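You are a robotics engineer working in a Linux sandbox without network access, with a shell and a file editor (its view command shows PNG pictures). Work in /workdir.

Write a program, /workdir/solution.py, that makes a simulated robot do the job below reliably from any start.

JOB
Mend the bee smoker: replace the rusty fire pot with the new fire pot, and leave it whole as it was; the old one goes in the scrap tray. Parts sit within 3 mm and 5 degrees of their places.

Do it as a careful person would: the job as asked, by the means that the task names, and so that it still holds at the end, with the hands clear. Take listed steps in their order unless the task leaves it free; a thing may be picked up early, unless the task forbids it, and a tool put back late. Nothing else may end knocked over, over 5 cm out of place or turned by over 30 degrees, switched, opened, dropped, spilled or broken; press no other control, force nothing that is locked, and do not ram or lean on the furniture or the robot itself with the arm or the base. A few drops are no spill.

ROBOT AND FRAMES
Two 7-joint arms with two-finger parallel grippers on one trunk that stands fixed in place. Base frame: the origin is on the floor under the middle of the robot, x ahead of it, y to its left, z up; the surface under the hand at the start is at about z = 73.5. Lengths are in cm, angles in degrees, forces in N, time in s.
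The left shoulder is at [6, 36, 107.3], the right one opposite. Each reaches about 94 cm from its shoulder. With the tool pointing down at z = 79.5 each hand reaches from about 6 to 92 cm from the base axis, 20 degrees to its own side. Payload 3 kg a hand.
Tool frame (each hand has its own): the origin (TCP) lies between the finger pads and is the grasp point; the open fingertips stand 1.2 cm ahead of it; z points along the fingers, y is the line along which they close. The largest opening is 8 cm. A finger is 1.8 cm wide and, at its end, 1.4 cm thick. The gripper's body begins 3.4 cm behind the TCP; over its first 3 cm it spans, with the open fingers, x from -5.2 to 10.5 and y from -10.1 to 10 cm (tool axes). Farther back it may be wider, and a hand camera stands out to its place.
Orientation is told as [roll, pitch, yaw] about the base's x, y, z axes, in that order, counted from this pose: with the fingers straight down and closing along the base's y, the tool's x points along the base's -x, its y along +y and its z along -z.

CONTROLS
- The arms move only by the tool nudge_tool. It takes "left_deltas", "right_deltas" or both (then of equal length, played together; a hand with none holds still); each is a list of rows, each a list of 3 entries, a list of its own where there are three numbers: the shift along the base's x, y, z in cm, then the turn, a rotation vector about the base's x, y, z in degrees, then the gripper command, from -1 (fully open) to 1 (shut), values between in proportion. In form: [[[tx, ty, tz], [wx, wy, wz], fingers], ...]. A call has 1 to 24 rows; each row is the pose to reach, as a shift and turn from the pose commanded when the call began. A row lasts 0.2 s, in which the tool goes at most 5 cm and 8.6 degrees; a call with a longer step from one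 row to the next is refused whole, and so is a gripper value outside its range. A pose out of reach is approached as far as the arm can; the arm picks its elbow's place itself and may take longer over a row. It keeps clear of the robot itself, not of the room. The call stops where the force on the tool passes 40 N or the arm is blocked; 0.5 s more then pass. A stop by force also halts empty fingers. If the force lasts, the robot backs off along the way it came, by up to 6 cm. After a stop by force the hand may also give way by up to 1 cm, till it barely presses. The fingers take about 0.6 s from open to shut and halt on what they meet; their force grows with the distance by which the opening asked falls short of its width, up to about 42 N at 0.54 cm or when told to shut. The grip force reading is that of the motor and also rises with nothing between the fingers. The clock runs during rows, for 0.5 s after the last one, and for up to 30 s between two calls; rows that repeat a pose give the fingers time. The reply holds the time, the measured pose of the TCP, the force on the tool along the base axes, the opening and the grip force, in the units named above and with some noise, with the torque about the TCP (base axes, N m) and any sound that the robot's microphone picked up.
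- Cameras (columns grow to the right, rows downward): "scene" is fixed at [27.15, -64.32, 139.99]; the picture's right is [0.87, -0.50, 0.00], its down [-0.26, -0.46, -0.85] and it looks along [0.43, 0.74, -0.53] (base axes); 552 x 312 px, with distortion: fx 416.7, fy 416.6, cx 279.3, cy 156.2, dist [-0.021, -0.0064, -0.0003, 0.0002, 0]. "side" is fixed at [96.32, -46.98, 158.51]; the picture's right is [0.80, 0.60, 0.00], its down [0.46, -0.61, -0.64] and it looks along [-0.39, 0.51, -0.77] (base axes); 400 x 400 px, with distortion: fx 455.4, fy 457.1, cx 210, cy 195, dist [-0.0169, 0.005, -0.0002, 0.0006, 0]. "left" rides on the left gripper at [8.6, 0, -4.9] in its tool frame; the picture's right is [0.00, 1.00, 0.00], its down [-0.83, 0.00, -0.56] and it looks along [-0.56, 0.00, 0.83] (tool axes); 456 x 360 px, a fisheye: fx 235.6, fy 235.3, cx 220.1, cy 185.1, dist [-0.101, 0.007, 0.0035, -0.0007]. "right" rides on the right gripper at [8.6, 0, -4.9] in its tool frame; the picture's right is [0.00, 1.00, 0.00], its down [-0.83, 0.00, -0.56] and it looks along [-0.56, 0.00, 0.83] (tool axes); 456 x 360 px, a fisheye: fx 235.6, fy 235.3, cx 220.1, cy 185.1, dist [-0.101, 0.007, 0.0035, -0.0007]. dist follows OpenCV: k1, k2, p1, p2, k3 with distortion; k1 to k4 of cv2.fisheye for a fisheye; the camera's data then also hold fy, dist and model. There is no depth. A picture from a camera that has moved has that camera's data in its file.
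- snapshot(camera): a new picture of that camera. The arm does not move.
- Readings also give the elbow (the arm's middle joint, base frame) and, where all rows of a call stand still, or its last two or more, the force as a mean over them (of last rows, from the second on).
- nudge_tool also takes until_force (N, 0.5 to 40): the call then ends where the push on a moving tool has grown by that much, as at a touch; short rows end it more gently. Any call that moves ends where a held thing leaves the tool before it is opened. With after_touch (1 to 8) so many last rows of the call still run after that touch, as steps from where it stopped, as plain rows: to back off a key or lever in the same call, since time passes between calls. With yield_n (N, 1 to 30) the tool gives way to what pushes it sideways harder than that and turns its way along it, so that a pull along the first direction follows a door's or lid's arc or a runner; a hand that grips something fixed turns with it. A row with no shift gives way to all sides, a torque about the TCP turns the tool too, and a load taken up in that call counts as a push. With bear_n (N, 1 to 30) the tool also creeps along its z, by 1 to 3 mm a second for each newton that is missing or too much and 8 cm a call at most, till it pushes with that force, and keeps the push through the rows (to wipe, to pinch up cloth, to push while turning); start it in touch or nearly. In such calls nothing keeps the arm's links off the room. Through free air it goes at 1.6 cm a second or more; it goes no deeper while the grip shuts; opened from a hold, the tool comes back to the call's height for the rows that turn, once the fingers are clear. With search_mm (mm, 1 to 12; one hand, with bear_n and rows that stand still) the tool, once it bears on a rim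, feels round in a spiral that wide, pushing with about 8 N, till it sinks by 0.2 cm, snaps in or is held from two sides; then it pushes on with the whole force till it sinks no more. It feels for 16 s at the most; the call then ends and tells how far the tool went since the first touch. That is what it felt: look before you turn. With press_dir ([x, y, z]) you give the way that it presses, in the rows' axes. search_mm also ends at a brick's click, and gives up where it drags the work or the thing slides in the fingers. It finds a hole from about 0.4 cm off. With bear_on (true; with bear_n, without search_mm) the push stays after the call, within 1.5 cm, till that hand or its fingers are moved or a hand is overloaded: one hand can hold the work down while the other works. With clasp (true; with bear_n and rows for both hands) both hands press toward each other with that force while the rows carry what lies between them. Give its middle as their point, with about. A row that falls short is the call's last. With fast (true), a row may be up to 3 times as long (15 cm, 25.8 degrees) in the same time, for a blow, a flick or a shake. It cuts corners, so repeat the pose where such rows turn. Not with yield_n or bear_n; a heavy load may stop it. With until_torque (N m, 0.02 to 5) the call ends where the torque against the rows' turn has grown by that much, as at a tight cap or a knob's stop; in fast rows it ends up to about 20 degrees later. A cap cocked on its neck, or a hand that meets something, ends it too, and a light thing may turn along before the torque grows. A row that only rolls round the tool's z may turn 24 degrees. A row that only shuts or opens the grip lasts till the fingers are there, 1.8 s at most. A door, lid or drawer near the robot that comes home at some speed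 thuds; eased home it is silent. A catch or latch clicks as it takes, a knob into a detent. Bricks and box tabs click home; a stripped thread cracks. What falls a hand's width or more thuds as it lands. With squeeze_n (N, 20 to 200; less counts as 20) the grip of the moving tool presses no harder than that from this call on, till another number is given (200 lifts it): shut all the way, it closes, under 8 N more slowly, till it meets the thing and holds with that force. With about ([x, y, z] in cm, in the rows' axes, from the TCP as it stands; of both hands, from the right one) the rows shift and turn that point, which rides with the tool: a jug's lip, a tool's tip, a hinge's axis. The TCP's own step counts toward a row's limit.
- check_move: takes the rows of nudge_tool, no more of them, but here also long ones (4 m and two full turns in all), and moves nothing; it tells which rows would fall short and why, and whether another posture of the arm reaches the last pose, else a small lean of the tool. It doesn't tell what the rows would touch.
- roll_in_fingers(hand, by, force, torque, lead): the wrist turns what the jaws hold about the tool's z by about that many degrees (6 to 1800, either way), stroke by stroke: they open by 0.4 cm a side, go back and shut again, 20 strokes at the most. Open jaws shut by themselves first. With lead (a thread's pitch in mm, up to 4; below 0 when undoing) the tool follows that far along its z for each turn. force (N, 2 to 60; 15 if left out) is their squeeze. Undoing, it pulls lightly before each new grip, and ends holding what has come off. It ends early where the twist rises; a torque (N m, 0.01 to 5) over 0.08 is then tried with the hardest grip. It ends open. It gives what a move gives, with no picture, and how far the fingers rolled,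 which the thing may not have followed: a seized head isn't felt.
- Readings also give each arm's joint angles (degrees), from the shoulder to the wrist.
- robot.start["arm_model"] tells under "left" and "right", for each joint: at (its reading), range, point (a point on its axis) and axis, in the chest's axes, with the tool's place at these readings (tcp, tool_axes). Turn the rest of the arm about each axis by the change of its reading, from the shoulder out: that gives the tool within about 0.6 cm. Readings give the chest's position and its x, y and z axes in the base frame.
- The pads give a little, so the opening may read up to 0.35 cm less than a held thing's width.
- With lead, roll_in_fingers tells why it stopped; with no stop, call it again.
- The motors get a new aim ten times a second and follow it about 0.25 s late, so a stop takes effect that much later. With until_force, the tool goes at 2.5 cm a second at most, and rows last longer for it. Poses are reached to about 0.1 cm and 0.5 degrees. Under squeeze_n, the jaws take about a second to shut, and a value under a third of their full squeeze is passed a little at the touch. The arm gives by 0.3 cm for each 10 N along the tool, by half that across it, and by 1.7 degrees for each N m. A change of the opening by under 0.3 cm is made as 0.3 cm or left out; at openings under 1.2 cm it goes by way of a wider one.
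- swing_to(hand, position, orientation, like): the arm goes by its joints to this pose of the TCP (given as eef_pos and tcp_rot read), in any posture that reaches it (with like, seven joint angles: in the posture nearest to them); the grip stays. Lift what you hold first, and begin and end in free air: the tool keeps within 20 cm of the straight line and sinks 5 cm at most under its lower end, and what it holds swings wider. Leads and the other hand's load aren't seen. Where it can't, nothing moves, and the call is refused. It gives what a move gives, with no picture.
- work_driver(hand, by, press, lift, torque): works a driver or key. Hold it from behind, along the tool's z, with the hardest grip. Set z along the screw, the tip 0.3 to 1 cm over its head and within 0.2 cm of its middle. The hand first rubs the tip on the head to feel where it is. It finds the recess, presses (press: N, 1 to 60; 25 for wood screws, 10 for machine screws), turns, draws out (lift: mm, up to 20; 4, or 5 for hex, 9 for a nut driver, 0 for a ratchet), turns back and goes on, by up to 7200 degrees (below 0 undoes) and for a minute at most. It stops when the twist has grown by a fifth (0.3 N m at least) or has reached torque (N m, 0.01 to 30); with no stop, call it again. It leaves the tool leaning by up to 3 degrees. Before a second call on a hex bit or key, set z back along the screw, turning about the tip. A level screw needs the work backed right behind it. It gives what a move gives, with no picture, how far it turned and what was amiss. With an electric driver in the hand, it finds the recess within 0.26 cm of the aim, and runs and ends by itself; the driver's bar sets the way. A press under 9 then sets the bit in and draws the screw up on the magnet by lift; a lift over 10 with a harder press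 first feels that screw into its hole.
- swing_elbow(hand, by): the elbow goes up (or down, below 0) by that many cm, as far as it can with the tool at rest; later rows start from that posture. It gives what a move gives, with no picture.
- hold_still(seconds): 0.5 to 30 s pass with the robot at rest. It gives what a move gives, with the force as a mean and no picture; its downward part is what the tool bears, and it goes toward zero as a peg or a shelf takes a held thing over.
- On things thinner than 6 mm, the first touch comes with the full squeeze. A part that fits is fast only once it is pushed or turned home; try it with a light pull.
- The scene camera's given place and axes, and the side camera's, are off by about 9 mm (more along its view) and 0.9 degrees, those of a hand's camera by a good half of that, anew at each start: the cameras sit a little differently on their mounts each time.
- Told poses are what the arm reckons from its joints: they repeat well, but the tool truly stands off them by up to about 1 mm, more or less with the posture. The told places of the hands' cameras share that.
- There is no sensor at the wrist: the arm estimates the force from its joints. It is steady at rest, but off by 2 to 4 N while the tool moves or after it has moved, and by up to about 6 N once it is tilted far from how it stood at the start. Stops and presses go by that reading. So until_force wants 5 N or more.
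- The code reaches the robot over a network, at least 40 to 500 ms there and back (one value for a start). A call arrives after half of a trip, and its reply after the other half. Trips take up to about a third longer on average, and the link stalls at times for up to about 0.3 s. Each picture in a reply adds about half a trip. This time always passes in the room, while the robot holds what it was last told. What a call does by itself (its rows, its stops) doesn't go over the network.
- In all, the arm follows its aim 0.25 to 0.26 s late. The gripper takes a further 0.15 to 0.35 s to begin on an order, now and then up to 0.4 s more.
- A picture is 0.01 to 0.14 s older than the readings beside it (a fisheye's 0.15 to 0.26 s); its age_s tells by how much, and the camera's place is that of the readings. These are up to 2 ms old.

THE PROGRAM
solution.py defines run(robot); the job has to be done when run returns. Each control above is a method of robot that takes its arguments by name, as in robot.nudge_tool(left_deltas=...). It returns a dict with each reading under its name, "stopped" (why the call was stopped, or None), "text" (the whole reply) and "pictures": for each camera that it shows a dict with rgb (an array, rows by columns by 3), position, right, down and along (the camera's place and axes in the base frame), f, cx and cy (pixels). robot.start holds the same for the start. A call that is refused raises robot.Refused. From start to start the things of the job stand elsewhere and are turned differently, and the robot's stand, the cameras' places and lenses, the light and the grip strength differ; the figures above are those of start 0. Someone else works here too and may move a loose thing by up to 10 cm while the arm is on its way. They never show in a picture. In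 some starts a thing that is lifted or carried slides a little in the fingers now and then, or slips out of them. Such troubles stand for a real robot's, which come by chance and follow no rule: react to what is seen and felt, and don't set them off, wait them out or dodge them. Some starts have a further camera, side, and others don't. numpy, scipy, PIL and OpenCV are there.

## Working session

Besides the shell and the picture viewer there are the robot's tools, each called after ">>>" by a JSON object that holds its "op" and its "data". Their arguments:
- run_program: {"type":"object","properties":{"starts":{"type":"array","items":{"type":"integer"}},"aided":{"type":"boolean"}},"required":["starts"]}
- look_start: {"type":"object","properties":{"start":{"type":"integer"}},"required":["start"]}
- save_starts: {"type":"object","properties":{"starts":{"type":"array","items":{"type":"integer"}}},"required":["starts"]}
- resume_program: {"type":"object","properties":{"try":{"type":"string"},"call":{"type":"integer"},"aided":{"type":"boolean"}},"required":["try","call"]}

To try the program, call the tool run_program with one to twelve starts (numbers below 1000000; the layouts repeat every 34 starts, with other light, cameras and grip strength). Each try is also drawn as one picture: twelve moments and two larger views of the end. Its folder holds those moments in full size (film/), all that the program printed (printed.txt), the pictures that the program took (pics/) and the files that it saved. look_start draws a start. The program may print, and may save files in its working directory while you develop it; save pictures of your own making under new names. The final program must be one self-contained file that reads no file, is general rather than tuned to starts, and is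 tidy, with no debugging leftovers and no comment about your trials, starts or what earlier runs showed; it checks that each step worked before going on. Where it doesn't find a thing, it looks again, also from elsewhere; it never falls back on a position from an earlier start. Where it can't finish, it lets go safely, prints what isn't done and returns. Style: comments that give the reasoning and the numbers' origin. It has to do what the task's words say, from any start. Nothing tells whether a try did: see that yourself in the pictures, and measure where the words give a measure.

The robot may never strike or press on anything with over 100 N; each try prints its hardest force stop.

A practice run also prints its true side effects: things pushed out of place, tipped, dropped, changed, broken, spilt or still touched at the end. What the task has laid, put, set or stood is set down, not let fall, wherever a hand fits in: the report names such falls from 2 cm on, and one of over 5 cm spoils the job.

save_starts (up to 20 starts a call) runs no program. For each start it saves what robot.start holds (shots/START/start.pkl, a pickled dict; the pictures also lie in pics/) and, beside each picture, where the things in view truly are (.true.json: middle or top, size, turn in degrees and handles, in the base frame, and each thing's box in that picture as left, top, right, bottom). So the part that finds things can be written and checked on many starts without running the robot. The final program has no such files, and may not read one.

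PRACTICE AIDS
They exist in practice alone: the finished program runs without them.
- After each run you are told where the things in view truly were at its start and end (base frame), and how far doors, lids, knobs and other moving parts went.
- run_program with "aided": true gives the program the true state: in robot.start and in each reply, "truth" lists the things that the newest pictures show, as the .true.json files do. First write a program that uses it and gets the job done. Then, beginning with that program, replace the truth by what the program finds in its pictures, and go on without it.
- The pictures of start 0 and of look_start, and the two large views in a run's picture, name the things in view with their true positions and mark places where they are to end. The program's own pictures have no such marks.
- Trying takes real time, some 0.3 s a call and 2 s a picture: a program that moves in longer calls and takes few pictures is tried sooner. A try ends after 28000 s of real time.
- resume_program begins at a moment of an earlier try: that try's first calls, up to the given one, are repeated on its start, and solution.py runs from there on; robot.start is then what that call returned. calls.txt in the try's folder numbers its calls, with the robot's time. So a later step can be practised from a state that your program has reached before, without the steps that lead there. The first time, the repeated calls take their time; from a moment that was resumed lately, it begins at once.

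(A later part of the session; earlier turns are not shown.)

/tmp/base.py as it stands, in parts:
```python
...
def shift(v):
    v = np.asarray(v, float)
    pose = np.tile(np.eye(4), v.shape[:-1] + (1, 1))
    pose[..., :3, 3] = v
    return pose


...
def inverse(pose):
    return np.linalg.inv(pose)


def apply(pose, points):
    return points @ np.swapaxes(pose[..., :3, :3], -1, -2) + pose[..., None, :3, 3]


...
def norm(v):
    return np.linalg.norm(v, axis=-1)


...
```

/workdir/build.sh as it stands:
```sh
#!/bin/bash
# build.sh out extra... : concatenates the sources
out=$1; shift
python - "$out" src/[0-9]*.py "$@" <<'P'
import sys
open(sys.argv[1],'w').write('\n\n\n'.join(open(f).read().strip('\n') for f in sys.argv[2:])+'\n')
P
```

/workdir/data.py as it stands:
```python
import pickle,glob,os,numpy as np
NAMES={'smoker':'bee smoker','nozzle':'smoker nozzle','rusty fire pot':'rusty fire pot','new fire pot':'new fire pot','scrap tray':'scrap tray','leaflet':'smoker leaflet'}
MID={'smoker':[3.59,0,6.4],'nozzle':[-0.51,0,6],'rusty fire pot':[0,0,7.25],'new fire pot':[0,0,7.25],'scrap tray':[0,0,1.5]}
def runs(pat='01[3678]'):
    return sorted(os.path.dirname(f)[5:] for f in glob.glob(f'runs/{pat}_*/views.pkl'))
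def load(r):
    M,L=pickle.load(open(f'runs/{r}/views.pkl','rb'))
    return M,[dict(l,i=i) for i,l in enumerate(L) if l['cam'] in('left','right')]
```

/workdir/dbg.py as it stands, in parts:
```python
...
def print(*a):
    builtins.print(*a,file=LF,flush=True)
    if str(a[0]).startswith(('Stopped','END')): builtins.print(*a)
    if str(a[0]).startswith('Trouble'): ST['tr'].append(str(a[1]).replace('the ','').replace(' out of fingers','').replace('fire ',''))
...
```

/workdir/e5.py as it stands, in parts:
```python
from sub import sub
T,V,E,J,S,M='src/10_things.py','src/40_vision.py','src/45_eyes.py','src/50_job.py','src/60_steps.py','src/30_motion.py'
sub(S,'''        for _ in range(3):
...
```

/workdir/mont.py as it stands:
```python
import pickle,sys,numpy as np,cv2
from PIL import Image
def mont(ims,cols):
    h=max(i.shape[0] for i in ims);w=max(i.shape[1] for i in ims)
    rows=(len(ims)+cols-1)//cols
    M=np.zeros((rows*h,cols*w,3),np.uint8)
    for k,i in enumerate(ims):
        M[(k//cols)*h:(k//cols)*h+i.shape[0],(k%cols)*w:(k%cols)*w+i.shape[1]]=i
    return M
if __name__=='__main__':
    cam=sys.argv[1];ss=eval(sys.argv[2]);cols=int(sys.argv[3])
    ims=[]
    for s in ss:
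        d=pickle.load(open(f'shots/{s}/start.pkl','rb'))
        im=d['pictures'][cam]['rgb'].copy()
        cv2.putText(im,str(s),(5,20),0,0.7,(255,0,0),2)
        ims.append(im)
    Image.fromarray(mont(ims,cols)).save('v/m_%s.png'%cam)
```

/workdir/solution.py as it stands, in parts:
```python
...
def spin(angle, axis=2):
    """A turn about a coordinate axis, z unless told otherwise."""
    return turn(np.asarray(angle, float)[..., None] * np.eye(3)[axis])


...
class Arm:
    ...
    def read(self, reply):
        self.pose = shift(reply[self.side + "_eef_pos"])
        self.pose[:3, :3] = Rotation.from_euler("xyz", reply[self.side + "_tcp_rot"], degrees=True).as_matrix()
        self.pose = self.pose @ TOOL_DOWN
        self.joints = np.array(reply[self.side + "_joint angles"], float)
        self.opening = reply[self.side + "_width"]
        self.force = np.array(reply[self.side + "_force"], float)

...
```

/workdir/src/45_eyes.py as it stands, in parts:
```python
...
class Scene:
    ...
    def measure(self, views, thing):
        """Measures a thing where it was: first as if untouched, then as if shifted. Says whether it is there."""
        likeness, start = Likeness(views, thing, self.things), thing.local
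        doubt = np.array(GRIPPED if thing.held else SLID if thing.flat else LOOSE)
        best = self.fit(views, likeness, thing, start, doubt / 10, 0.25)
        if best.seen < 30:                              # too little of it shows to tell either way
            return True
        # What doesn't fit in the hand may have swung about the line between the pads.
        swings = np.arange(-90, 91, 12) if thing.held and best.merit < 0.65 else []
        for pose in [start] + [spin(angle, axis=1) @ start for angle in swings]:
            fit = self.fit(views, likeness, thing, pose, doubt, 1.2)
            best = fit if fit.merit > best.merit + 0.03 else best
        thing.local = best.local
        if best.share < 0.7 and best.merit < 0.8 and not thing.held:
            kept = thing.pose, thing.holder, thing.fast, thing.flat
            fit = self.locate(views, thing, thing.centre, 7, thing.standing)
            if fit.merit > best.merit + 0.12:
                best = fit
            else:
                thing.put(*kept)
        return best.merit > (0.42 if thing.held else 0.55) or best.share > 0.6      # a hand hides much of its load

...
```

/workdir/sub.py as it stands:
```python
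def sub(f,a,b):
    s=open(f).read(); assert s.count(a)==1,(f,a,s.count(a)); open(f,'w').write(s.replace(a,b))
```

```bash
cd /workdir; cp -r src old/src_before_yaw; python - <<'P'
exec(open('sub.py').read())
sub('src/45_eyes.py','''        for pose in [start] + [spin(angle, axis=1) @ start for angle in swings]:
            fit = self.fit(views, likeness, thing, pose, doubt, 1.2)
            best = fit if fit.merit > best.merit + 0.03 else best
''','''        # A near tie counts as untouched; but the nozzle's turn hardly shows in the merit, so that is fitted freely.
        margin = -0.03 if thing is self.nozzle and thing.standing else 0.03
        for pose in [start] + [spin(angle, axis=1) @ start for angle in swings]:
            fit = self.fit(views, likeness, thing, pose, doubt, 1.2)
            best = fit if fit.merit > best.merit + margin else best
''')
P
./build.sh solution.py; python lint.py solution.py; wc solution.py; cp solution.py old/final_v1.py; cat src/20_kin.py src/25_cam.py src/40_vision.py
```

```text
unused def run
 1644 10950 88655 solution.py
# ---------------------------------------------------------------- the arms' geometry

def hand_balls(opening, inward):
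    """Balls (x, y, z, radius) that cover a hand in its tool frame; sizes from the task and from its pictures."""
    balls = [(0, s * (opening / 2 + y), z, r) for s in (-1, 1)
             for y, z, r in ((0.7, 0.3, 0.9), (0.8, -0.9, 1.0), (1.4, -2.2, 1.3))]           # fingers
    balls += [(x, y, -4.6, 1.3) for x in (-1, 1) for y in np.linspace(-9, 9, 13)]            # face of the body
    balls += [(0, y, z, 3.2) for y in np.linspace(-7.4, 7.4, 7) for z in (-6.8, -8.6)]       # body
    balls += [(-4.1, y, z, 1.4) for y in (-1, 1) for z in (-6.1, -8.2)]                      # box on its back
    balls += [(9.1, 0, -5.9, 2.2), (6.6, 0, -7.8, 1.2), (4.6, 0, -9.2, 1.2)]                 # camera and stick
    balls += [(0, 0, z, 4.9) for z in (-12.5, -16, -20, -24.5)]                              # flange, last joint
    balls += [(x, -6.3 * inward, -12.3, 2.8) for x in (-1.4, 1.4)]                           # its handle
    balls += [(0, 6.5 * inward, -11.3, 2.0)]                                                 # cable
    return np.array(balls, float)


class Chain:
    """Kinematics of one arm, from the model that the robot gives."""

    def __init__(self, start, side):
        model = start["arm_model"][side]
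        chest = shift(start["chest position"])
        chest[:3, :3] = np.array(start["chest axes"]).T
        self.zero = np.array(model["at"], float)
        self.axes = unit(np.array(model["axis"]) @ chest[:3, :3].T)
        self.points = apply(chest, np.array(model["point"], float))
        self.low, self.high = np.array(model["range"], float).T
        tool = shift(model["tcp"])
        tool[:3, :3] = Rotation.from_matrix(np.array(model["tool_axes"]).T).as_matrix()
        self.tool = chest @ tool
        self.shoulder = self.points[0]
        self.inward = -np.sign(self.shoulder[1])            # the sense of a turn toward the other arm
        self.cross = np.cross(np.eye(3), self.axes[:, None, :])

    def forward(self, joints):
        """The tool's pose, and a point and the axis of each joint."""
        angle = np.radians(joints - self.zero)[..., None, None]
        rot, offset, points, axes = np.eye(3), np.zeros(joints.shape[:-1] + (3,)), [], []
        for i, k in enumerate(self.cross):
            points.append(rot @ self.points[i] + offset)
            rot = rot @ (np.eye(3) + np.sin(angle[..., i, :, :]) * k + (1 - np.cos(angle[..., i, :, :])) * (k @ k))
            offset = points[-1] - rot @ self.points[i]
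            axes.append(rot @ self.axes[i])
        pose = shift(offset)
        pose[..., :3, :3] = rot
        return pose @ self.tool, np.stack(points, -2), np.stack(axes, -2)

    def follow(self, joints, path):
        """Joint angles along a path, and how far the tool stays behind it (cm, with 3 degrees counted as 1 cm).

        The robot takes the least joint motion for each step, and so does this, hence both get the same elbow.
        """
        joints = np.broadcast_to(joints, path.shape[1:-2] + (7,))
        track, lag = [], []
        for goal in path:
            for _ in range(8):
                pose, points, axes = self.forward(joints)
                error = np.concatenate([(place_of(goal) - place_of(pose)) / 100,
                                        np.radians(rotvec_between(pose, goal))], -1)
                behind = 100 * norm(error[..., :3]) + np.degrees(norm(error[..., 3:])) / 3
                if behind.max() < 0.05:
                    break
                jac = np.concatenate([np.cross(axes, place_of(pose)[..., None, :] - points) / 100, axes], -1)
                step = jac @ np.linalg.solve(np.swapaxes(jac, -1, -2) @ jac + 3e-5 * np.eye(6), error[..., None])
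                joints = np.clip(joints + np.clip(np.degrees(step[..., 0]), -25, 25), self.low, self.high)
            track.append(joints)
            lag.append(behind)
        return np.array(track), np.array(lag)

    def slack(self, joints):
        """Degrees left to the nearest joint limit. The arm is at full stretch with its elbow at 27 degrees."""
        return np.minimum(np.minimum(joints - self.low, self.high - joints).min(-1), joints[..., 3] - 27)

    def balls(self, joints, opening):
        """Centres and radii of balls that cover the arm from the elbow on."""
        pose, points, axes = self.forward(joints)
        hand = hand_balls(opening, self.inward)
        elbow, wrist, aside = points[..., 3, :], points[..., 5, :], axes[..., 5, :] * self.inward
        back = axes[..., 4, :] * np.sign(self.axes[4] @ (self.points[3] - self.points[5]))
        # The forearm reaches the wrist by a yoke on one side, which stands 13 cm off its axis.
        links = [(wrist, 5.6), (wrist + 7.2 * aside, 6.2), (wrist + 8 * back + 6.5 * aside, 5.6),
                 (wrist + 15 * back + 3.5 * aside, 6.2), (wrist + 22 * back, 6.5), (wrist + 30 * back, 7.0),
                 (elbow + 4 * aside, 8.0), (elbow - 4 * aside, 8.0)]
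        centres = np.concatenate([apply(pose, hand[:, :3]), np.stack([c for c, _ in links], -2)], -2)
        return centres, np.concatenate([hand[:, 3], [r for _, r in links]])

    def to_polar(self, pose):
        """A tool pose as reach, bearing and height from the shoulder, then lean (two numbers) and roll.

        Ways that are straight in these numbers suit the joints. Roll is counted so that it stays in the last
        joint's range, whose middle lies 45 degrees inward; the hand turns the long way round where it must.
        """
        offset = place_of(pose) - self.shoulder
        angle = bearing(offset)
        rest = spin(-angle) @ pose @ TOOL_DOWN
        lean = unit(np.cross(UP, rest[..., :3, 2])) * tilt_of(rest)[..., None]
        roll = bearing((turn(-lean) @ rest)[..., :3, 0])
        roll = 45 * self.inward + wrap(roll - 45 * self.inward)
        return np.stack([norm(offset[..., :2]), angle, offset[..., 2], lean[..., 0], lean[..., 1], roll], -1)

    def from_polar(self, polar):
        reach, angle, height, lean_x, lean_y, roll = np.moveaxis(np.asarray(polar, float), -1, 0)
        return (shift(self.shoulder) @ spin(angle) @ shift(np.stack([reach, 0 * reach, height], -1))
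                @ turn(np.stack([lean_x, lean_y, 0 * reach], -1)) @ spin(roll) @ TOOL_DOWN)


def camera_pose(picture):
    pose = shift(picture["position"])
    pose[:3, :3] = Rotation.from_matrix(np.array([picture[k] for k in ("right", "down", "along")]).T).as_matrix()
    return pose


# ---------------------------------------------------------------- measuring in pictures
# Only the hand cameras are used: they can be brought near, and their errors of mounting can be measured.

# How far a pose may be off, in cm along x, y, z and in degrees about them.
SLID = (2.0, 2.0, 0.01, 0.05, 0.05, 8.0)
LOOSE = (1.5, 1.5, 1.0, 8.0, 8.0, 8.0)
GRIPPED = (0.4, 0.06, 0.5, 1.5, 6.0, 1.5)     # in the tool's axes: flat pads let it swing about y, not much else
MOUNTED = (0.5, 0.5, 0.5, 0.6, 0.6, 0.6)      # a hand camera, from the task


def colour_likeness(shade, colour):
    """From 0 to 1: how well these shades (see COLOURS) fit a colour."""
    low, high = np.array(COLOURS[colour], np.float32).T
    inside = np.minimum(shade - low, high - shade) / np.float32([0.3, 0.07, 0.08]) + 0.5
    likeness = np.clip(np.minimum(np.minimum(inside[..., 0], inside[..., 1]), inside[..., 2]), 0, 1)
    return np.maximum(likeness, colour_likeness(shade, "jet")) if colour == "black" else likeness


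def sample(image, pixels):
    pixels = pixels.astype(np.float32)
    return cv2.remap(image, pixels, None, cv2.INTER_LINEAR, borderMode=cv2.BORDER_REPLICATE)


class View:
    """A picture of a hand camera, and where the robot stood in it."""

    def __init__(self, picture, arm, arms):
        self.arm, self.tool = arm, arm.pose
        self.focus, self.centre = np.array([picture["f"], picture["fy"]]), np.array([picture["cx"], picture["cy"]])
        self.lens = [*picture["dist"][::-1], 1]
        rgb = cv2.GaussianBlur(picture["rgb"].astype(np.float32), (0, 0), 0.6)
        self.size = np.array(rgb.shape[1::-1])
        self.balls = [np.concatenate(both) for both in zip(*[a.balls() for a in arms])]
        outside = norm(self.balls[0] - place_of(self.pose)) > self.balls[1] + 1.6      # all but the camera itself
        self.balls = [b[outside] for b in self.balls]
        # The light wood of the bench, wherever it shows, is the reference for all colours.
        grid = box(np.arange(42, 100, 2), np.arange(-50, 51, 2), [BENCH])
        bench = sample(rgb, self.pixels(grid)[None])[0][self.shows(grid, [])]
        wooden = (bench[:, 0] > 1.15 * bench[:, 2]) & (bench[:, 0] < 1.4 * bench[:, 1]) & (bench[:, 1] > 60)
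        self.image = rgb / (np.median(bench[wooden], 0) if wooden.sum() > 20 else np.float32([185, 155, 110]))
        self.shade = np.log(self.image + 0.08) @ np.float32([[0, 1, 0], [1, -1, -1], [0, 0, 1]])

    @property
    def pose(self):
        return self.tool @ self.arm.mount

    def pixels(self, points):
        local = (points - place_of(self.pose)) @ self.pose[:3, :3]
        off_axis = np.hypot(local[..., 0], local[..., 1]) + 1e-9
        angle = np.arctan2(off_axis, local[..., 2])
        bent = angle * np.polyval(self.lens, np.minimum(angle, 1.3) ** 2)
        return self.centre + self.focus * local[..., :2] * (bent / off_axis)[..., None]

    def within(self, pixels):
        """Whether they lie in the picture and in the fisheye's circle, which is about 230 pixels in radius."""
        return (np.abs(pixels - self.size / 2) < self.size / 2 - 4).all(-1) & (norm(pixels - self.size / 2) < 220)

    def depth(self, rays, things):
        """How far the camera sees along these rays before the robot or one of the things is in the way."""
        eye, (centres, radii) = place_of(self.pose), self.balls
        along = rays @ (centres - eye).T
        spare = radii ** 2 - norm(centres - eye) ** 2 + along ** 2
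        far = np.where((spare > 0) & (along > 0), along - np.sqrt(np.abs(spare)), np.inf).min(-1)
        for thing in things:
            pose = thing.pose
            for solid in thing.solids:
                far = np.minimum(far, solid.distance((eye - place_of(pose)) @ pose[:3, :3], rays @ pose[:3, :3]))
        return far

    def shows(self, points, things):
        offsets = points - place_of(self.pose)
        return self.within(self.pixels(points)) & (self.depth(unit(offsets), things) > norm(offsets) - 0.1)

    def depth_map(self, things):
        """The same for every fourth pixel; 0 outside the fisheye's circle."""
        pixels = np.stack(np.meshgrid(*[np.arange(0, n, 4) for n in self.size]), -1)
        bent = (pixels - self.centre) / self.focus
        table = np.linspace(0, 1.3, 200)
        angle = np.interp(norm(bent), table * np.polyval(self.lens, table ** 2), table)[..., None]
        rays = np.concatenate([unit(bent) * np.sin(angle), np.cos(angle)], -1) @ self.pose[:3, :3].T
        far = np.minimum(self.depth(rays.reshape(-1, 3), things), 200).reshape(pixels.shape[:2])
        return (far * self.within(pixels)).astype(np.float32)

    def edges(self, thing, things, reach):
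        """Looks across the thing's outlines, this many cm each way, for edges that have its colour inside.

        Gives for each visible point of them its place, its normal and its pixels to the cm, and then the
        distance (cm) and the strength (0 to 1) of an edge at each step across.
        """
        pose, eye = thing.pose, place_of(self.pose)
        outlines = [patch.outline((eye - place_of(pose)) @ pose[:3, :3]) for patch in thing.outlines]
        which = np.concatenate([np.full(len(p), k) for k, (p, _) in enumerate(outlines)])
        points = apply(pose, np.concatenate([p for p, _ in outlines]))
        normals = np.concatenate([n for _, n in outlines]) @ pose[:3, :3].T
        seen = self.shows(points + 0.12 * normals - 0.3 * unit(points - eye), things)
        if seen.sum() < 3:
            return None
        points, normals, which = points[seen], normals[seen], which[seen]
        pixels = self.pixels(points)
        across = (self.pixels(points + 0.01 * normals) - pixels) / 0.01
        scale = norm(across)
        half = int(np.clip(reach * np.median(scale), 4, 45)) + 3
        steps = np.arange(-half, half + 1)
        line = pixels[:, None] + steps[:, None] * unit(across)[:, None]
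        colours, shades = sample(self.image, line), sample(self.shade, line)
        # An edge is a peak of the change in colour; a parabola through three steps places it between the pixels.
        slope = norm(colours[:, 2:] - colours[:, :-2])
        before, peak, after = slope[:, 1:-3], slope[:, 2:-2], slope[:, 3:-1]
        place = steps[3:-3] + np.clip((after - before) / (2 * (2 * peak - before - after) + 1e-6), -0.5, 0.5)
        strength = np.clip(peak / 0.15 - 0.3, 0, 1) * (peak > before) * (peak >= after) * self.within(line[:, 3:-3])
        for k, patch in enumerate(thing.outlines):
            if patch.colour is None or patch.mirror:
                strength[which == k] *= 0.4
            else:
                like = colour_likeness(shades[which == k], patch.colour)
                strength[which == k] *= np.clip(1.5 * (np.maximum(like[:, :-6], like[:, 1:-5])
                                                       - np.minimum(like[:, 5:-1], like[:, 6:])), 0.12, 1)
        return points, normals, scale, place / scale[:, None], strength


def nudged(pose, pivot, twist):
    """The pose after a small shift and turn, told in the axes of the pivot and about its origin."""
    return pivot @ shift(twist[:3]) @ turn(twist[3:]) @ inverse(pivot) @ pose


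def lever(pivot, points, normals):
    """How far the points go along their normals for each cm and degree of a twist about the pivot."""
    axes = pivot[:3, :3]
    return np.concatenate([normals @ axes, np.radians(np.cross(points - place_of(pivot), normals) @ axes)], -1)


def align(views, doubts, things, reach):
    """Shifts things, and cameras on their mounts, till the outlines lie on the edges of the views.

    doubts tells for each thing or arm how far it may be off. Edges count from `reach` cm off at first, and in
    the end only from a pixel or two. Gives for each thing how many points of outline are in sight, and how
    many of them found their edge.
    """
    column = {item: slice(6 * k, 6 * k + 6) for k, item in enumerate(doubts)}
    starts, pivots = {}, {}
    for item in doubts:
        starts[item] = pivots[item] = item.mount if isinstance(item, Arm) else item.local
        if isinstance(item, Thing):
            pivots[item] = np.eye(4) if item.held else shift(apply(item.local, item.grip[None])[0])
    stiffness = 1 / np.concatenate(list(doubts.values())) ** 2
    twist = np.zeros(len(stiffness))
    # Each round is one step of least squares, in which the doubts pull back toward the poses of the beginning.
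    for blur in np.concatenate([np.geomspace(reach, 0.06, int(4 + 8 * np.sqrt(reach))), [0.06]]):
        hessian, gradient = np.diag(stiffness), -stiffness * twist
        tally = {item: np.zeros(2) for item in doubts if isinstance(item, Thing)}
        for view in views:
            for thing in things:
                mover = thing.holder if thing.fast else thing
                found = view.edges(thing, things, 2.5 * blur) if mover in tally else None
                if found is None:
                    continue
                points, normals, scale, place, strength = found
                width = np.hypot(blur, 1.2 / scale)
                votes = strength * np.exp(-0.5 * (place / width[:, None]) ** 2)
                total = votes.sum(-1) + 1e-9
                # Neighbouring points share their errors, so it takes about eight to count as one.
                weight = total / (total + 0.25) / (8 * width ** 2 / 4)
                rows = np.zeros((len(points), len(twist)))
                frame = np.eye(4) if mover.holder is None else mover.holder.pose
                rows[:, column[mover]] = lever(frame @ shift(twist[column[mover]][:3]) @ pivots[mover], points, normals)
                if view.arm in column:
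                    rows[:, column[view.arm]] = -lever(view.pose, points, normals)
                hessian = hessian + rows.T @ (rows * weight[:, None])
                gradient = gradient + rows.T @ (weight * (votes * place).sum(-1) / total)
                tally[mover] += len(points), (total > 0.2).sum()
        twist += np.linalg.solve(hessian, gradient)
        for item in doubts:
            setattr(item, "mount" if isinstance(item, Arm) else "local",
                    nudged(starts[item], pivots[item], twist[column[item]]))
    return tally


class Likeness:
    """Tells how well the colours in some views bear out poses of a thing (and of what sits on it)."""

    def __init__(self, views, thing, things):
        group = [thing] + [t for t in things if t.holder is thing]
        self.patches = [(p, np.eye(4)) for p in thing.patches]
        self.patches += [(p, t.local) for t in group[1:] if t.fast for p in t.patches]
        self.views = [(v, v.depth_map([t for t in things if t not in group]),
                       {p.colour: colour_likeness(v.shade, p.colour) for p, _ in self.patches}) for v in views]

    def __call__(self, poses, step=1):
        """From -1 to 1 for each pose; a view that has little of it in sight counts as 0. step leaves out spots."""
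        if len(poses) > 8000:
            return np.concatenate([self(part, step) for part in np.array_split(poses, 2)])
        agreed, seen = np.zeros((2, len(self.views), len(poses)))
        for patch, local in self.patches:
            frames = (poses @ local).astype(np.float32)
            spots = apply(frames, patch.spots[::step].astype(np.float32))
            normals = patch.normals[::step].astype(np.float32) @ np.swapaxes(frames[:, :3, :3], 1, 2)
            for k, (view, depth, likeness) in enumerate(self.views):
                rays, pixels = spots - place_of(view.pose).astype(np.float32), view.pixels(spots)
                far = norm(rays)
                facing = -(rays * normals).sum(-1) / far
                weight = np.clip(2 * facing - 0.2, 0, 1) * (sample(depth, pixels / 4) > far - 1)
                if patch.mirror:
                    weight *= rays[..., 2] / far + 2 * facing * normals[..., 2] > 0.2
                agreed[k] += (weight * (2 * sample(likeness[patch.colour], pixels) - 1)).sum(-1)
                seen[k] += weight.sum(-1)
        return (agreed / (seen + 4 / step)).mean(0)


def distinct(poses, scores, thing, count):
    """The best poses, leaving out each that is much like a better one."""
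    marks = apply(poses, np.array([thing.middle, thing.patches[-1].spots.mean(0)]))
    chosen, scores = [], scores.copy()
    while len(chosen) < count and scores.max() > -9:
        chosen.append(np.argmax(scores))
        scores[norm(marks - marks[chosen[-1]]).max(-1) < 3.5] = -9
    return poses[chosen]


def hunt(likeness, thing, poses, doubt):
    """The few poses that fit the colours best: out of the many given, and then bettered by trial and error."""
    poses = poses[np.argsort(-likeness(poses, 5))[:2500]]
    poses = distinct(poses, likeness(poses), thing, 16)
    chance = np.random.default_rng(0)
    for share in (0.8, 0.6, 0.45, 0.3, 0.2):
        twists = chance.normal(size=(len(poses), 60, 6)) * doubt * (1, 1, 1, 1.6, 1.6, 1.6) * share
        twists[:, 0] = 0
        pivots = shift(apply(poses, thing.middle[None]))
        trials = pivots @ shift(twists[..., :3]) @ turn(twists[..., 3:]) @ inverse(pivots) @ poses[:, None]
        scores = likeness(trials.reshape(-1, 4, 4)).reshape(len(poses), -1)
        poses = trials[np.arange(len(poses)), scores.argmax(1)]
    scores = scores.max(1)
    return list(distinct(poses, np.where(scores > scores.max() - 0.25, scores, -9), thing, 4))


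def resting(thing, turns, near, within, height=0, spacing=2.2):
    """Poses of the thing, turned in these ways, round a place; its lowest point is this high over the bench."""
    places = box(np.arange(30, 118, spacing), np.arange(-66, 67, spacing), [BENCH + height])
    places = places[norm((places - near)[:, :2]) < within]
    turns = turns @ shift(-thing.middle)
    turns = lift(-apply(turns, thing.skin)[..., 2].min(-1)) @ turns
    return (shift(places)[:, None] @ turns).reshape(-1, 4, 4)


def turns_of(headings, tilts=(0,), rolls=(0,)):
    heading, tilt, roll = combinations(headings, tilts, rolls)
    return spin(heading) @ spin(tilt, axis=1) @ spin(roll)
```

>>> {"op": "run_program", "data": {"starts": [130,131,132,133,134,135,136,137,138,139,140,141], "aided": false}}

```text
start 130: the program ran to its end; ended at 347 s after 149 calls; force stops 0; side effects: none; picture: runs/038_start130/film.png
truly, at the start (base frame, cm): bee smoker middle [60.3, 9.7, 79.9], turned -68.0 degrees; new fire pot middle [73.8, 0.0, 80.7], turned -19.0 degrees; smoker nozzle middle [58.8, 13.5, 91.0], turned -68.0 degrees; porch scrap top [74.4, 34.3, 73.9], turned -115.0 degrees; smoker leaflet middle [96.7, -2.1, 86.8], turned -101.0 degrees
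truly, at the end (base frame, cm): bee smoker middle [60.1, 10.1, 79.9], turned -68.0 degrees; new fire pot middle [58.8, 13.4, 81.2], turned -21.0 degrees; smoker nozzle middle [58.7, 13.8, 91.0], turned -68.0 degrees; rusty fire pot middle [74.4, 34.4, 81.2], turned -40.0 degrees; porch scrap top [74.4, 34.3, 73.9], turned -115.0 degrees; scrap tray middle [74.4, 34.3, 75.0], turned -115.0 degrees
Trouble: the nozzle slipped out of the fingers
Trouble: the nozzle slipped out of the fingers
Done: the rusty fire pot is in the scrap tray, the new one is in the can, and the nozzle is back on.

start 131: the program ran to its end; ended at 258 s after 118 calls; force stops 0; side effects: none; picture: runs/038_start131/film.png
truly, at the start (base frame, cm): bee smoker middle [50.1, -12.3, 79.9], turned -45.0 degrees; new fire pot middle [71.4, -15.3, 80.7], turned -24.0 degrees; smoker nozzle middle [47.2, -9.4, 91.0], turned -45.0 degrees; porch scrap top [65.2, 11.2, 73.9], turned -66.0 degrees; scrap tray middle [65.2, 11.2, 75.0], turned -66.0 degrees; smoker leaflet middle [90.3, 5.8, 86.8], turned -84.0 degrees
truly, at the end (base frame, cm): bee smoker middle [49.5, -11.5, 79.9], turned -46.0 degrees; new fire pot middle [47.2, -9.1, 81.2], turned -17.0 degrees; smoker nozzle middle [46.9, -8.7, 91.1], turned -46.0 degrees; rusty fire pot middle [65.2, 11.0, 81.2], turned -36.0 degrees; porch scrap top [65.2, 11.2, 73.9], turned -66.0 degrees
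Done: the rusty fire pot is in the scrap tray, the new one is in the can, and the nozzle is back on.

start 132: the program ran to its end; ended at 291 s after 115 calls; force stops 0; side effects: none; picture: runs/038_start132/film.png
truly, at the start (base frame, cm): bee smoker middle [76.5, -8.7, 79.9], turned -66.0 degrees; new fire pot middle [75.2, -30.9, 80.7], turned 135.0 degrees; smoker nozzle middle [74.9, -5.1, 91.0], turned -66.0 degrees; porch scrap top [58.6, -1.9, 73.9], turned -80.0 degrees; scrap tray middle [58.6, -1.9, 75.0], turned -80.0 degrees
truly, at the end (base frame, cm): bee smoker middle [76.1, -7.6, 79.9], turned -65.0 degrees; new fire pot middle [74.7, -4.4, 81.2], turned 153.0 degrees; smoker nozzle middle [74.5, -4.0, 91.0], turned -64.0 degrees; rusty fire pot middle [58.6, -2.0, 81.2], turned -50.0 degrees; porch scrap top [58.6, -1.9, 73.9], turned -80.0 degrees
Done: the rusty fire pot is in the scrap tray, the new one is in the can, and the nozzle is back on.

start 133: the program ran to its end; ended at 408 s after 146 calls; force stops 0; side effects: none; picture: runs/038_start133/film.png
truly, at the start (base frame, cm): bee smoker middle [75.6, -14.8, 79.9], turned -48.0 degrees; new fire pot middle [96.9, -31.7, 80.7], turned 80.0 degrees; smoker nozzle middle [72.9, -11.8, 91.0], turned -48.0 degrees; porch scrap top [78.7, 15.4, 73.9], turned -99.0 degrees; scrap tray middle [78.7, 15.4, 75.0], turned -99.0 degrees
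truly, at the end (base frame, cm): bee smoker middle [74.9, -13.9, 79.9], turned -48.0 degrees; new fire pot middle [72.5, -11.3, 81.2], turned 75.0 degrees; smoker nozzle middle [72.2, -10.9, 91.0], turned -48.0 degrees; rusty fire pot middle [78.6, 15.4, 81.2], turned -25.0 degrees; porch scrap top [78.7, 15.4, 73.9], turned -99.0 degrees
Done: the rusty fire pot is in the scrap tray, the new one is in the can, and the nozzle is back on.

start 134: the program ran to its end; ended at 274 s after 124 calls; force stops 0; side effects: none; picture: runs/038_start134/film.png
truly, at the start (base frame, cm): bee smoker middle [82.1, -17.7, 79.9], turned -111.0 degrees; new fire pot middle [58.7, -12.1, 80.7], turned 96.0 degrees; smoker nozzle middle [83.5, -14.0, 91.0], turned -111.0 degrees; porch scrap top [78.3, 4.6, 73.9], turned 48.0 degrees; scrap tray middle [78.3, 4.6, 75.0], turned 48.0 degrees
truly, at the end (base frame, cm): bee smoker middle [82.3, -17.1, 79.9], turned -112.0 degrees; new fire pot middle [83.6, -13.7, 81.2], turned 100.0 degrees; smoker nozzle middle [83.8, -13.4, 91.0], turned -113.0 degrees; rusty fire pot middle [78.3, 4.5, 81.2], turned -102.0 degrees; porch scrap top [78.3, 4.6, 73.9], turned 48.0 degrees
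Done: the rusty fire pot is in the scrap tray, the new one is in the can, and the nozzle is back on.

start 135: the program ran to its end; ended at 317 s after 127 calls; force stops 0; side effects: none; picture: runs/038_start135/film.png
truly, at the start (base frame, cm): bee smoker middle [75.1, -2.7, 79.9], turned -160.0 degrees; new fire pot middle [70.7, -22.2, 80.7], turned -52.0 degrees; smoker nozzle middle [78.9, -1.3, 91.0], turned -160.0 degrees; porch scrap top [62.5, 20.1, 73.9], turned -111.0 degrees; scrap tray middle [62.5, 20.1, 75.0], turned -111.0 degrees
truly, at the end (base frame, cm): bee smoker middle [75.8, -2.4, 79.9], turned -160.0 degrees; new fire pot middle [79.2, -1.2, 81.2], turned -43.0 degrees; smoker nozzle middle [79.5, -1.1, 91.1], turned -161.0 degrees; rusty fire pot middle [62.4, 20.1, 81.2], turned -155.0 degrees; porch scrap top [62.5, 20.1, 73.9], turned -111.0 degrees; scrap tray middle [62.5, 20.1, 75.0], turned -111.0 degrees
Trouble: the nozzle has been moved
Done: the rusty fire pot is in the scrap tray, the new one is in the can, and the nozzle is back on.

start 136: the program ran to its end; ended at 315 s after 127 calls; force stops 0; side effects: none; picture: runs/038_start136/film.png
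truly, at the start (base frame, cm): bee smoker middle [73.9, -18.1, 79.9], turned -97.0 degrees; new fire pot middle [63.5, -19.2, 80.7], turned -79.0 degrees; smoker nozzle middle [74.4, -14.1, 91.0], turned -97.0 degrees; porch scrap top [66.8, 19.1, 73.9], turned -102.0 degrees; scrap tray middle [66.8, 19.1, 75.0], turned -102.0 degrees
truly, at the end (base frame, cm): bee smoker middle [74.1, -17.2, 79.9], turned -97.0 degrees; new fire pot middle [74.6, -13.7, 81.2], turned -79.0 degrees; smoker nozzle middle [74.6, -13.2, 91.0], turned -97.0 degrees; rusty fire pot middle [66.8, 19.1, 81.2], turned -72.0 degrees; porch scrap top [66.8, 19.1, 73.9], turned -102.0 degrees; scrap tray middle [66.8, 19.1, 75.0], turned -102.0 degrees
Trouble: the nozzle has been moved
Done: the rusty fire pot is in the scrap tray, the new one is in the can, and the nozzle is back on.

start 137: the program ran to its end; ended at 275 s after 114 calls; force stops 0; side effects: none; picture: runs/038_start137/film.png
truly, at the start (base frame, cm): bee smoker middle [70.0, -17.3, 79.9], turned -163.0 degrees; new fire pot middle [67.5, -35.0, 80.7], turned 96.0 degrees; smoker nozzle middle [73.9, -16.1, 91.0], turned -163.0 degrees; porch scrap top [86.7, 12.0, 73.9], turned -127.0 degrees
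truly, at the end (base frame, cm): bee smoker middle [70.8, -17.2, 79.9], turned -161.0 degrees; new fire pot middle [74.2, -16.1, 81.2], turned 104.0 degrees; smoker nozzle middle [74.6, -15.9, 91.0], turned -161.0 degrees; rusty fire pot middle [86.7, 11.9, 81.2], turned -143.0 degrees; porch scrap top [86.7, 12.0, 73.9], turned -127.0 degrees
Done: the rusty fire pot is in the scrap tray, the new one is in the can, and the nozzle is back on.

start 138: the program ran to its end; ended at 241 s after 111 calls; force stops 0; side effects: none; picture: runs/038_start138/film.png
truly, at the start (base frame, cm): bee smoker middle [74.3, -12.8, 79.9], turned -70.0 degrees; new fire pot middle [58.8, -28.9, 80.7], turned 64.0 degrees; smoker nozzle middle [72.9, -9.0, 91.0], turned -70.0 degrees; porch scrap top [55.2, -2.2, 73.9], turned -77.0 degrees; scrap tray middle [55.2, -2.2, 75.0], turned -77.0 degrees
truly, at the end (base frame, cm): bee smoker middle [73.9, -11.9, 79.9], turned -70.0 degrees; new fire pot middle [72.7, -8.6, 81.2], turned 85.0 degrees; smoker nozzle middle [72.5, -8.2, 91.0], turned -70.0 degrees; rusty fire pot middle [55.2, -2.3, 81.2], turned -63.0 degrees; porch scrap top [55.2, -2.2, 73.9], turned -77.0 degrees
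Done: the rusty fire pot is in the scrap tray, the new one is in the can, and the nozzle is back on.

start 139: the program ran to its end; ended at 279 s after 112 calls; force stops 0; side effects: none; picture: runs/038_start139/film.png
truly, at the start (base frame, cm): bee smoker middle [73.5, -18.7, 79.9], turned -160.0 degrees; new fire pot middle [75.1, -38.4, 80.7], turned -151.0 degrees; smoker nozzle middle [77.3, -17.4, 91.0], turned -160.0 degrees; porch scrap top [62.7, 6.0, 73.9], turned -65.0 degrees
truly, at the end (base frame, cm): bee smoker middle [74.5, -18.6, 79.9], turned -159.0 degrees; new fire pot middle [78.0, -17.3, 81.2], turned -140.0 degrees; smoker nozzle middle [78.3, -17.2, 91.0], turned -160.0 degrees; rusty fire pot middle [62.7, 5.8, 81.2], turned -141.0 degrees; porch scrap top [62.7, 6.0, 73.9], turned -65.0 degrees
Done: the rusty fire pot is in the scrap tray, the new one is in the can, and the nozzle is back on.

start 140: the program ran to its end; ended at 358 s after 163 calls; force stops 0; side effects: none; picture: runs/038_start140/film.png
truly, at the start (base frame, cm): bee smoker middle [74.7, -0.5, 79.9], turned -147.0 degrees; new fire pot middle [48.6, 2.7, 80.7], turned 48.0 degrees; smoker nozzle middle [78.1, 1.7, 91.0], turned -147.0 degrees; porch scrap top [53.7, 23.6, 73.9], turned -120.0 degrees; scrap tray middle [53.7, 23.6, 75.0], turned -120.0 degrees
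truly, at the end (base frame, cm): bee smoker middle [75.3, -0.2, 79.9], turned -148.0 degrees; new fire pot middle [78.2, 1.5, 81.2], turned -17.0 degrees; smoker nozzle middle [78.8, 1.9, 91.0], turned -148.0 degrees; rusty fire pot middle [53.6, 23.5, 81.2], turned -135.0 degrees; porch scrap top [53.7, 23.6, 73.9], turned -120.0 degrees; scrap tray middle [53.7, 23.6, 75.0], turned -120.0 degrees
Trouble: the rusty fire pot slipped out of the fingers
Trouble: the new fire pot slipped out of the fingers
Done: the rusty fire pot is in the scrap tray, the new one is in the can, and the nozzle is back on.

start 141: the program ran to its end; ended at 251 s after 111 calls; force stops 0; side effects: none; picture: runs/038_start141/film.png
truly, at the start (base frame, cm): bee smoker middle [69.9, -18.9, 79.9], turned -111.0 degrees; new fire pot middle [84.6, -33.3, 80.7], turned -51.0 degrees; smoker nozzle middle [71.4, -15.1, 91.0], turned -111.0 degrees; porch scrap top [68.6, 9.6, 73.9], turned -67.0 degrees; scrap tray middle [68.6, 9.6, 75.0], turned -67.0 degrees
truly, at the end (base frame, cm): bee smoker middle [70.4, -17.9, 79.9], turned -111.0 degrees; new fire pot middle [71.8, -14.7, 81.2], turned -38.0 degrees; smoker nozzle middle [71.9, -14.2, 91.0], turned -111.0 degrees; rusty fire pot middle [68.7, 9.4, 81.2], turned -97.0 degrees; porch scrap top [68.6, 9.6, 73.9], turned -67.0 degrees
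Done: the rusty fire pot is in the scrap tray, the new one is in the can, and the nozzle is back on.
```

```bash
cd /workdir; cat > chk.py <<'P'
import sys,numpy as np
# start: smoker x y yaw | pot x y z | nozzle x y z yaw | rusty x y z | tray x y | smoker at start x y yaw
for l in sys.stdin:
    if not l.strip(): continue
    v=list(map(float,l.replace('|',' ').split())); s=int(v[0])
    sx,sy,sa,px,py,pz,nx,ny,nz,na,rx,ry,rz,tx,ty,ox,oy,oa=v[1:]
    u=np.array([np.cos(np.radians(sa)),np.sin(np.radians(sa))]); S=np.array([sx,sy])
    print(s,'pot off %.2f z %.1f'%(np.linalg.norm([px,py]-(S-3.59*u)),pz),'| nozzle off %.2f z %.1f yaw %+d'%(np.linalg.norm([nx,ny]-(S-4.0*u)),nz,na-sa),'| rusty from tray middle %.1f z %.1f'%(np.hypot(rx-tx,ry-ty),rz),'| smoker moved %.1f cm %+d deg'%(np.hypot(sx-ox,sy-oy),sa-oa))
P
python chk.py <<'E'
130 60.1 10.1 -68|58.8 13.4 81.2|58.7 13.8 91.0 -68|74.4 34.4 81.2|74.4 34.3|60.3 9.7 -68
131 49.5 -11.5 -46|47.2 -9.1 81.2|46.9 -8.7 91.1 -46|65.2 11.0 81.2|65.2 11.2|50.1 -12.3 -45
132 76.1 -7.6 -65|74.7 -4.4 81.2|74.5 -4.0 91.0 -64|58.6 -2.0 81.2|58.6 -1.9|76.5 -8.7 -66
133 74.9 -13.9 -48|72.5 -11.3 81.2|72.2 -10.9 91.0 -48|78.6 15.4 81.2|78.7 15.4|75.6 -14.8 -48
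134 82.3 -17.1 -112|83.6 -13.7 81.2|83.8 -13.4 91.0 -113|78.3 4.5 81.2|78.3 4.6|82.1 -17.7 -111
135 75.8 -2.4 -160|79.2 -1.2 81.2|79.5 -1.1 91.1 -161|62.4 20.1 81.2|62.5 20.1|75.1 -2.7 -160
136 74.1 -17.2 -97|74.6 -13.7 81.2|74.6 -13.2 91.0 -97|66.8 19.1 81.2|66.8 19.1|73.9 -18.1 -97
137 70.8 -17.2 -161|74.2 -16.1 81.2|74.6 -15.9 91.0 -161|86.7 11.9 81.2|86.7 12.0|70.0 -17.3 -163
138 73.9 -11.9 -70|72.7 -8.6 81.2|72.5 -8.2 91.0 -70|55.2 -2.3 81.2|55.2 -2.2|74.3 -12.8 -70
139 74.5 -18.6 -159|78.0 -17.3 81.2|78.3 -17.2 91.0 -160|62.7 5.8 81.2|62.7 6.0|73.5 -18.7 -160
140 75.3 -0.2 -148|78.2 1.5 81.2|78.8 1.9 91.0 -148|53.6 23.5 81.2|53.7 23.6|74.7 -0.5 -147
141 70.4 -17.9 -111|71.8 -14.7 81.2|71.9 -14.2 91.0 -111|68.7 9.4 81.2|68.6 9.6|69.9 -18.9 -111
E
ls runs/038_start130; grep -c . runs/038_start130/calls.txt; tail -5 runs/038_start130/calls.txt | cut -c1-300; grep -il snap runs/038_start13*/* 2>/dev/null | head
```

```text
130 pot off 0.05 z 81.2 | nozzle off 0.10 z 91.0 yaw +0 | rusty from tray middle 0.1 z 81.2 | smoker moved 0.4 cm +0 deg
131 pot off 0.27 z 81.2 | nozzle off 0.19 z 91.1 yaw +0 | rusty from tray middle 0.2 z 81.2 | smoker moved 1.0 cm -1 deg
132 pot off 0.13 z 81.2 | nozzle off 0.09 z 91.0 yaw +1 | rusty from tray middle 0.1 z 81.2 | smoker moved 1.2 cm +1 deg
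133 pot off 0.07 z 81.2 | nozzle off 0.04 z 91.0 yaw +0 | rusty from tray middle 0.1 z 81.2 | smoker moved 1.1 cm +0 deg
134 pot off 0.08 z 81.2 | nozzle off 0.01 z 91.0 yaw -1 | rusty from tray middle 0.1 z 81.2 | smoker moved 0.6 cm -1 deg
135 pot off 0.04 z 81.2 | nozzle off 0.09 z 91.1 yaw -1 | rusty from tray middle 0.1 z 81.2 | smoker moved 0.8 cm +0 deg
136 pot off 0.09 z 81.2 | nozzle off 0.03 z 91.0 yaw +0 | rusty from tray middle 0.0 z 81.2 | smoker moved 0.9 cm +0 deg
137 pot off 0.07 z 81.2 | nozzle off 0.02 z 91.0 yaw +0 | rusty from tray middle 0.1 z 81.2 | smoker moved 0.8 cm +2 deg
138 pot off 0.08 z 81.2 | nozzle off 0.07 z 91.0 yaw +0 | rusty from tray middle 0.1 z 81.2 | smoker moved 1.0 cm +0 deg
139 pot off 0.15 z 81.2 | nozzle off 0.07 z 91.0 yaw -1 | rusty from tray middle 0.2 z 81.2 | smoker moved 1.0 cm +1 deg
140 pot off 0.25 z 81.2 | nozzle off 0.11 z 91.0 yaw +0 | rusty from tray middle 0.1 z 81.2 | smoker moved 0.7 cm -1 deg
141 pot off 0.19 z 81.2 | nozzle off 0.07 z 91.0 yaw +0 | rusty from tray middle 0.2 z 81.2 | smoker moved 1.1 cm +0 deg
calls.txt
film
film.png
pics
printed.txt
solution.py
149
145 337.7 s snapshot
146 342.3 s nudge_tool
147 346.7 s nudge_tool
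148 346.9 s snapshot
149 347.1 s snapshot
runs/038_start130/calls.txt
runs/038_start130/solution.py
runs/038_start131/calls.txt
runs/038_start131/solution.py
runs/038_start132/calls.txt
runs/038_start132/solution.py
runs/038_start133/calls.txt
runs/038_start133/solution.py
runs/038_start134/calls.txt
runs/038_start134/solution.py
```

View /workdir/runs/038_start130/film.png

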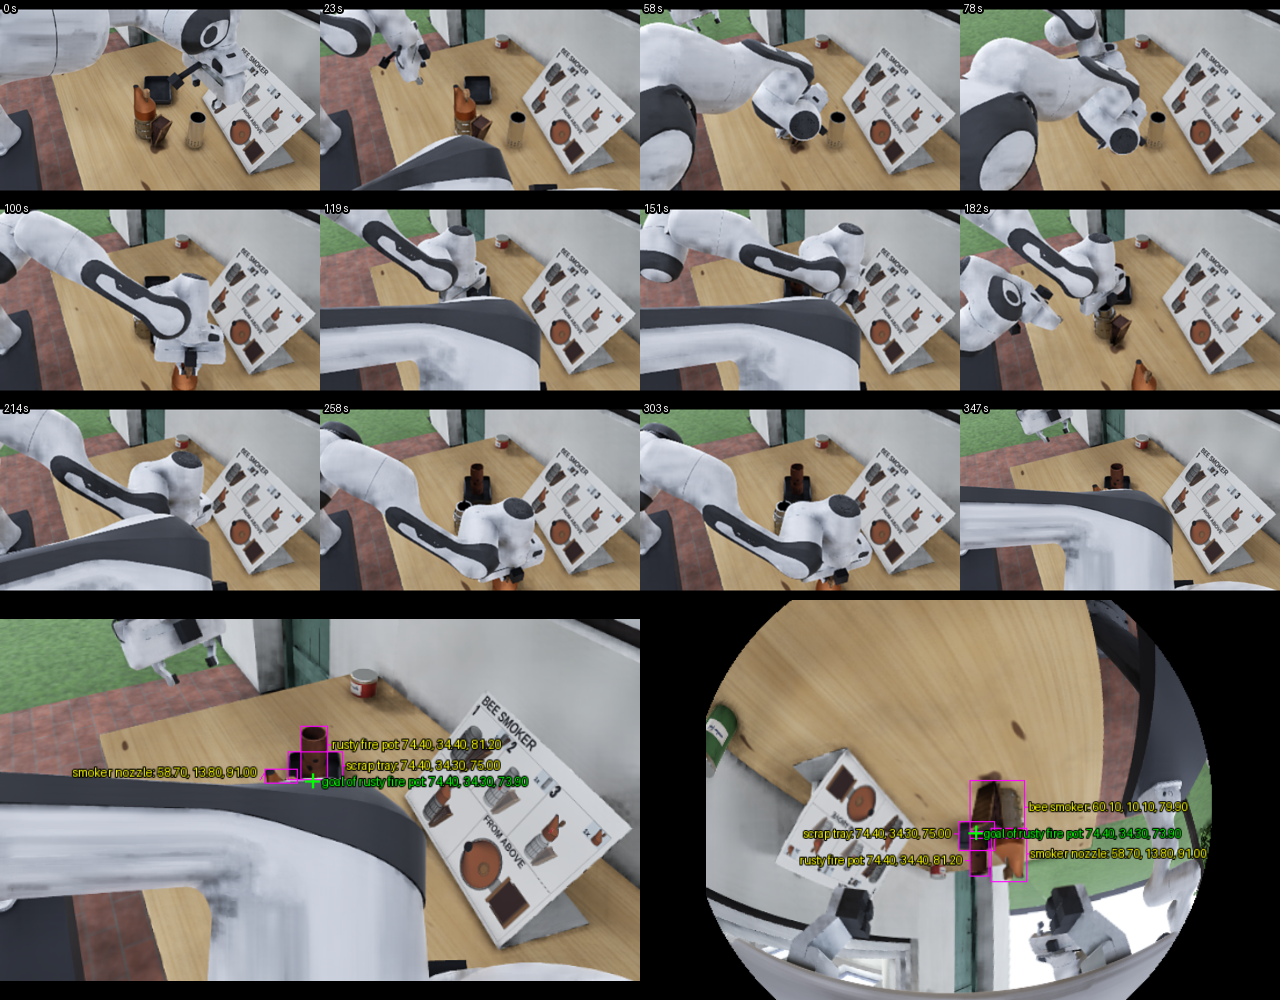

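```bash
cd /workdir; export OMP_NUM_THREADS=1 OPENBLAS_NUM_THREADS=1; cat off.py; cat > k31.py <<'P'
exec(open('off.py').read())
np.set_printoptions(suppress=True,precision=2,linewidth=200)
R=runs('02[67]')+runs('03[3457]')
def off(tr):
    s,p=tr.get('bee smoker'),tr.get('new fire pot')
    if s is None or p is None: return None
    B=shift(s['centre'])@spin(s['yaw'])@shift([-3.59,0,-6.4])
    return apply(inverse(B),np.array([p['centre']]))[0][:2]
for r in R:
    M,L=load(r)
    idx=[i for i,l in enumerate(L) if l['tag']=='fit_new_pot']
    if not idx: continue
    i=idx[-1]
    tr={**L[i-1]['truth'],**L[i]['truth']}
    later=[off({**L[k-1]['truth'],**L[k]['truth']}) for k in range(i+2,len(L),2)]
    later=[x for x in later if x is not None]
    log=[l for l in open(r+'/log.txt') if 'pot off' in l] if not r.endswith('.pkl') else []
    print(r[-12:],off(tr),'later',later[-1] if later else None,log[-1].strip() if log else '')
print(tr['new fire pot'])
P
python k31.py
```

```text
# offline harness
import subprocess,time,sys
subprocess.run(['./build.sh','/tmp/base.py']); exec(compile(open('/tmp/base.py').read(),'/tmp/base.py','exec'))
from data import *
from PIL import Image
from mont import mont
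np.set_printoptions(suppress=True,linewidth=200,precision=2)
START=pickle.load(open('shots/0/start.pkl','rb'))
class R0: start=START
def make_things():
    return {t.name:t for t in [make_smoker(),make_nozzle(),make_pot('rusty fire pot',True),make_pot('new fire pot',False),make_tray(),make_leaflet()]}
def make_arms(M,L):
    R0.start=dict(START,arm_model=M)
    arms={s:Arm(R0,s,None) for s in('left','right')}
    for s,a in arms.items(): a.mount=L[0]['arms'][s].get('mount0',L[0]['arms'][s]['mount'])
    return arms
def set_arms(arms,l):
    for s,a in arms.items():
        d=l['arms'][s]; a.pose,a.joints,a.opening=d['pose'],d['joints'],d['opening']
def view_of(arms,l):
    set_arms(arms,l); v=View(l['pic'],arms[l['cam']],list(arms.values())); v.l=l; return v
def true_pose(name,d):
    if name=='leaflet': return shift(d['centre'])@spin(d['yaw']+90)@shift([-9.65,0,-13.3])
    P=shift(d['centre'])@spin(d['yaw'])@shift(-np.array(MID[name]))
    return P
def first_truth(L,tags=('start','standby','calib')):
    tr={}
    for l in L:
        if l['tag'] in tags:
            for k,v in l['truth'].items(): tr.setdefault(k,v)
    return tr
def overlay(v,things,sc=2,crop=None,size=None,label=''):
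    im=cv2.resize(v.l['pic']['rgb'],None,fx=sc,fy=sc,interpolation=cv2.INTER_CUBIC)
    for t in things:
        f=v.edges(t,things,0.2)
        if f is None: continue
        p,n,s,pl,st=f; tot=(st*np.exp(-.5*(pl/np.hypot(.06,1.2/s)[:,None])**2)).sum(-1)
        for (u,w),g in zip((v.pixels(p)+.5)*sc-.5,tot):
            cv2.circle(im,(int(u*8),int(w*8)),8,(0,255,0) if g>0.2 else (0,80,255),-1,cv2.LINE_AA,3)
    if crop is not None:
        c,half=crop; u,w=(v.pixels(np.array([c]))[0]*sc).astype(int); h=int(half*235*sc/norm(c-place_of(v.pose)))
        im=cv2.warpAffine(im,np.array([[size/2/h,0,size/2-u*size/2/h],[0,size/2/h,size/2-w*size/2/h]]),(size,size),flags=cv2.INTER_CUBIC)
    im=im[::-1,::-1].copy()
    cv2.putText(im,f"{label} {v.l['i']} {v.l['tag']} {v.l['cam']}",(5,15),0,0.5,(255,0,0),1)
    return im
def save(ims,cols,f='v/a.png'): Image.fromarray(mont(ims,cols)).save(f)
def scene_at(M,L,i):
    """Scene with the believed state at view i"""
    S=Scene(); arms=make_arms(M,L); l=L[i]
    for s,a in arms.items(): a.mount=l['arms'][s]['mount']
    set_arms(arms,l)
    by={t.name:t for t in S.things}
    for t in S.things:
        loc,h,t.fast,t.flat,t.placed=l['state'][t.name]
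        t.local=loc; t.holder=None if not h else arms[h] if h in arms else by[h]
    return S,armsTraceback (most recent call last):
  File "/workdir/k31.py", line 17, in <module>
    log=[l for l in open(r+'/log.txt') if 'pot off' in l] if not r.endswith('.pkl') else []
                    ~~~~^^^^^^^^^^^^^^
FileNotFoundError: [Errno 2] No such file or directory: '026_start102/log.txt'
```

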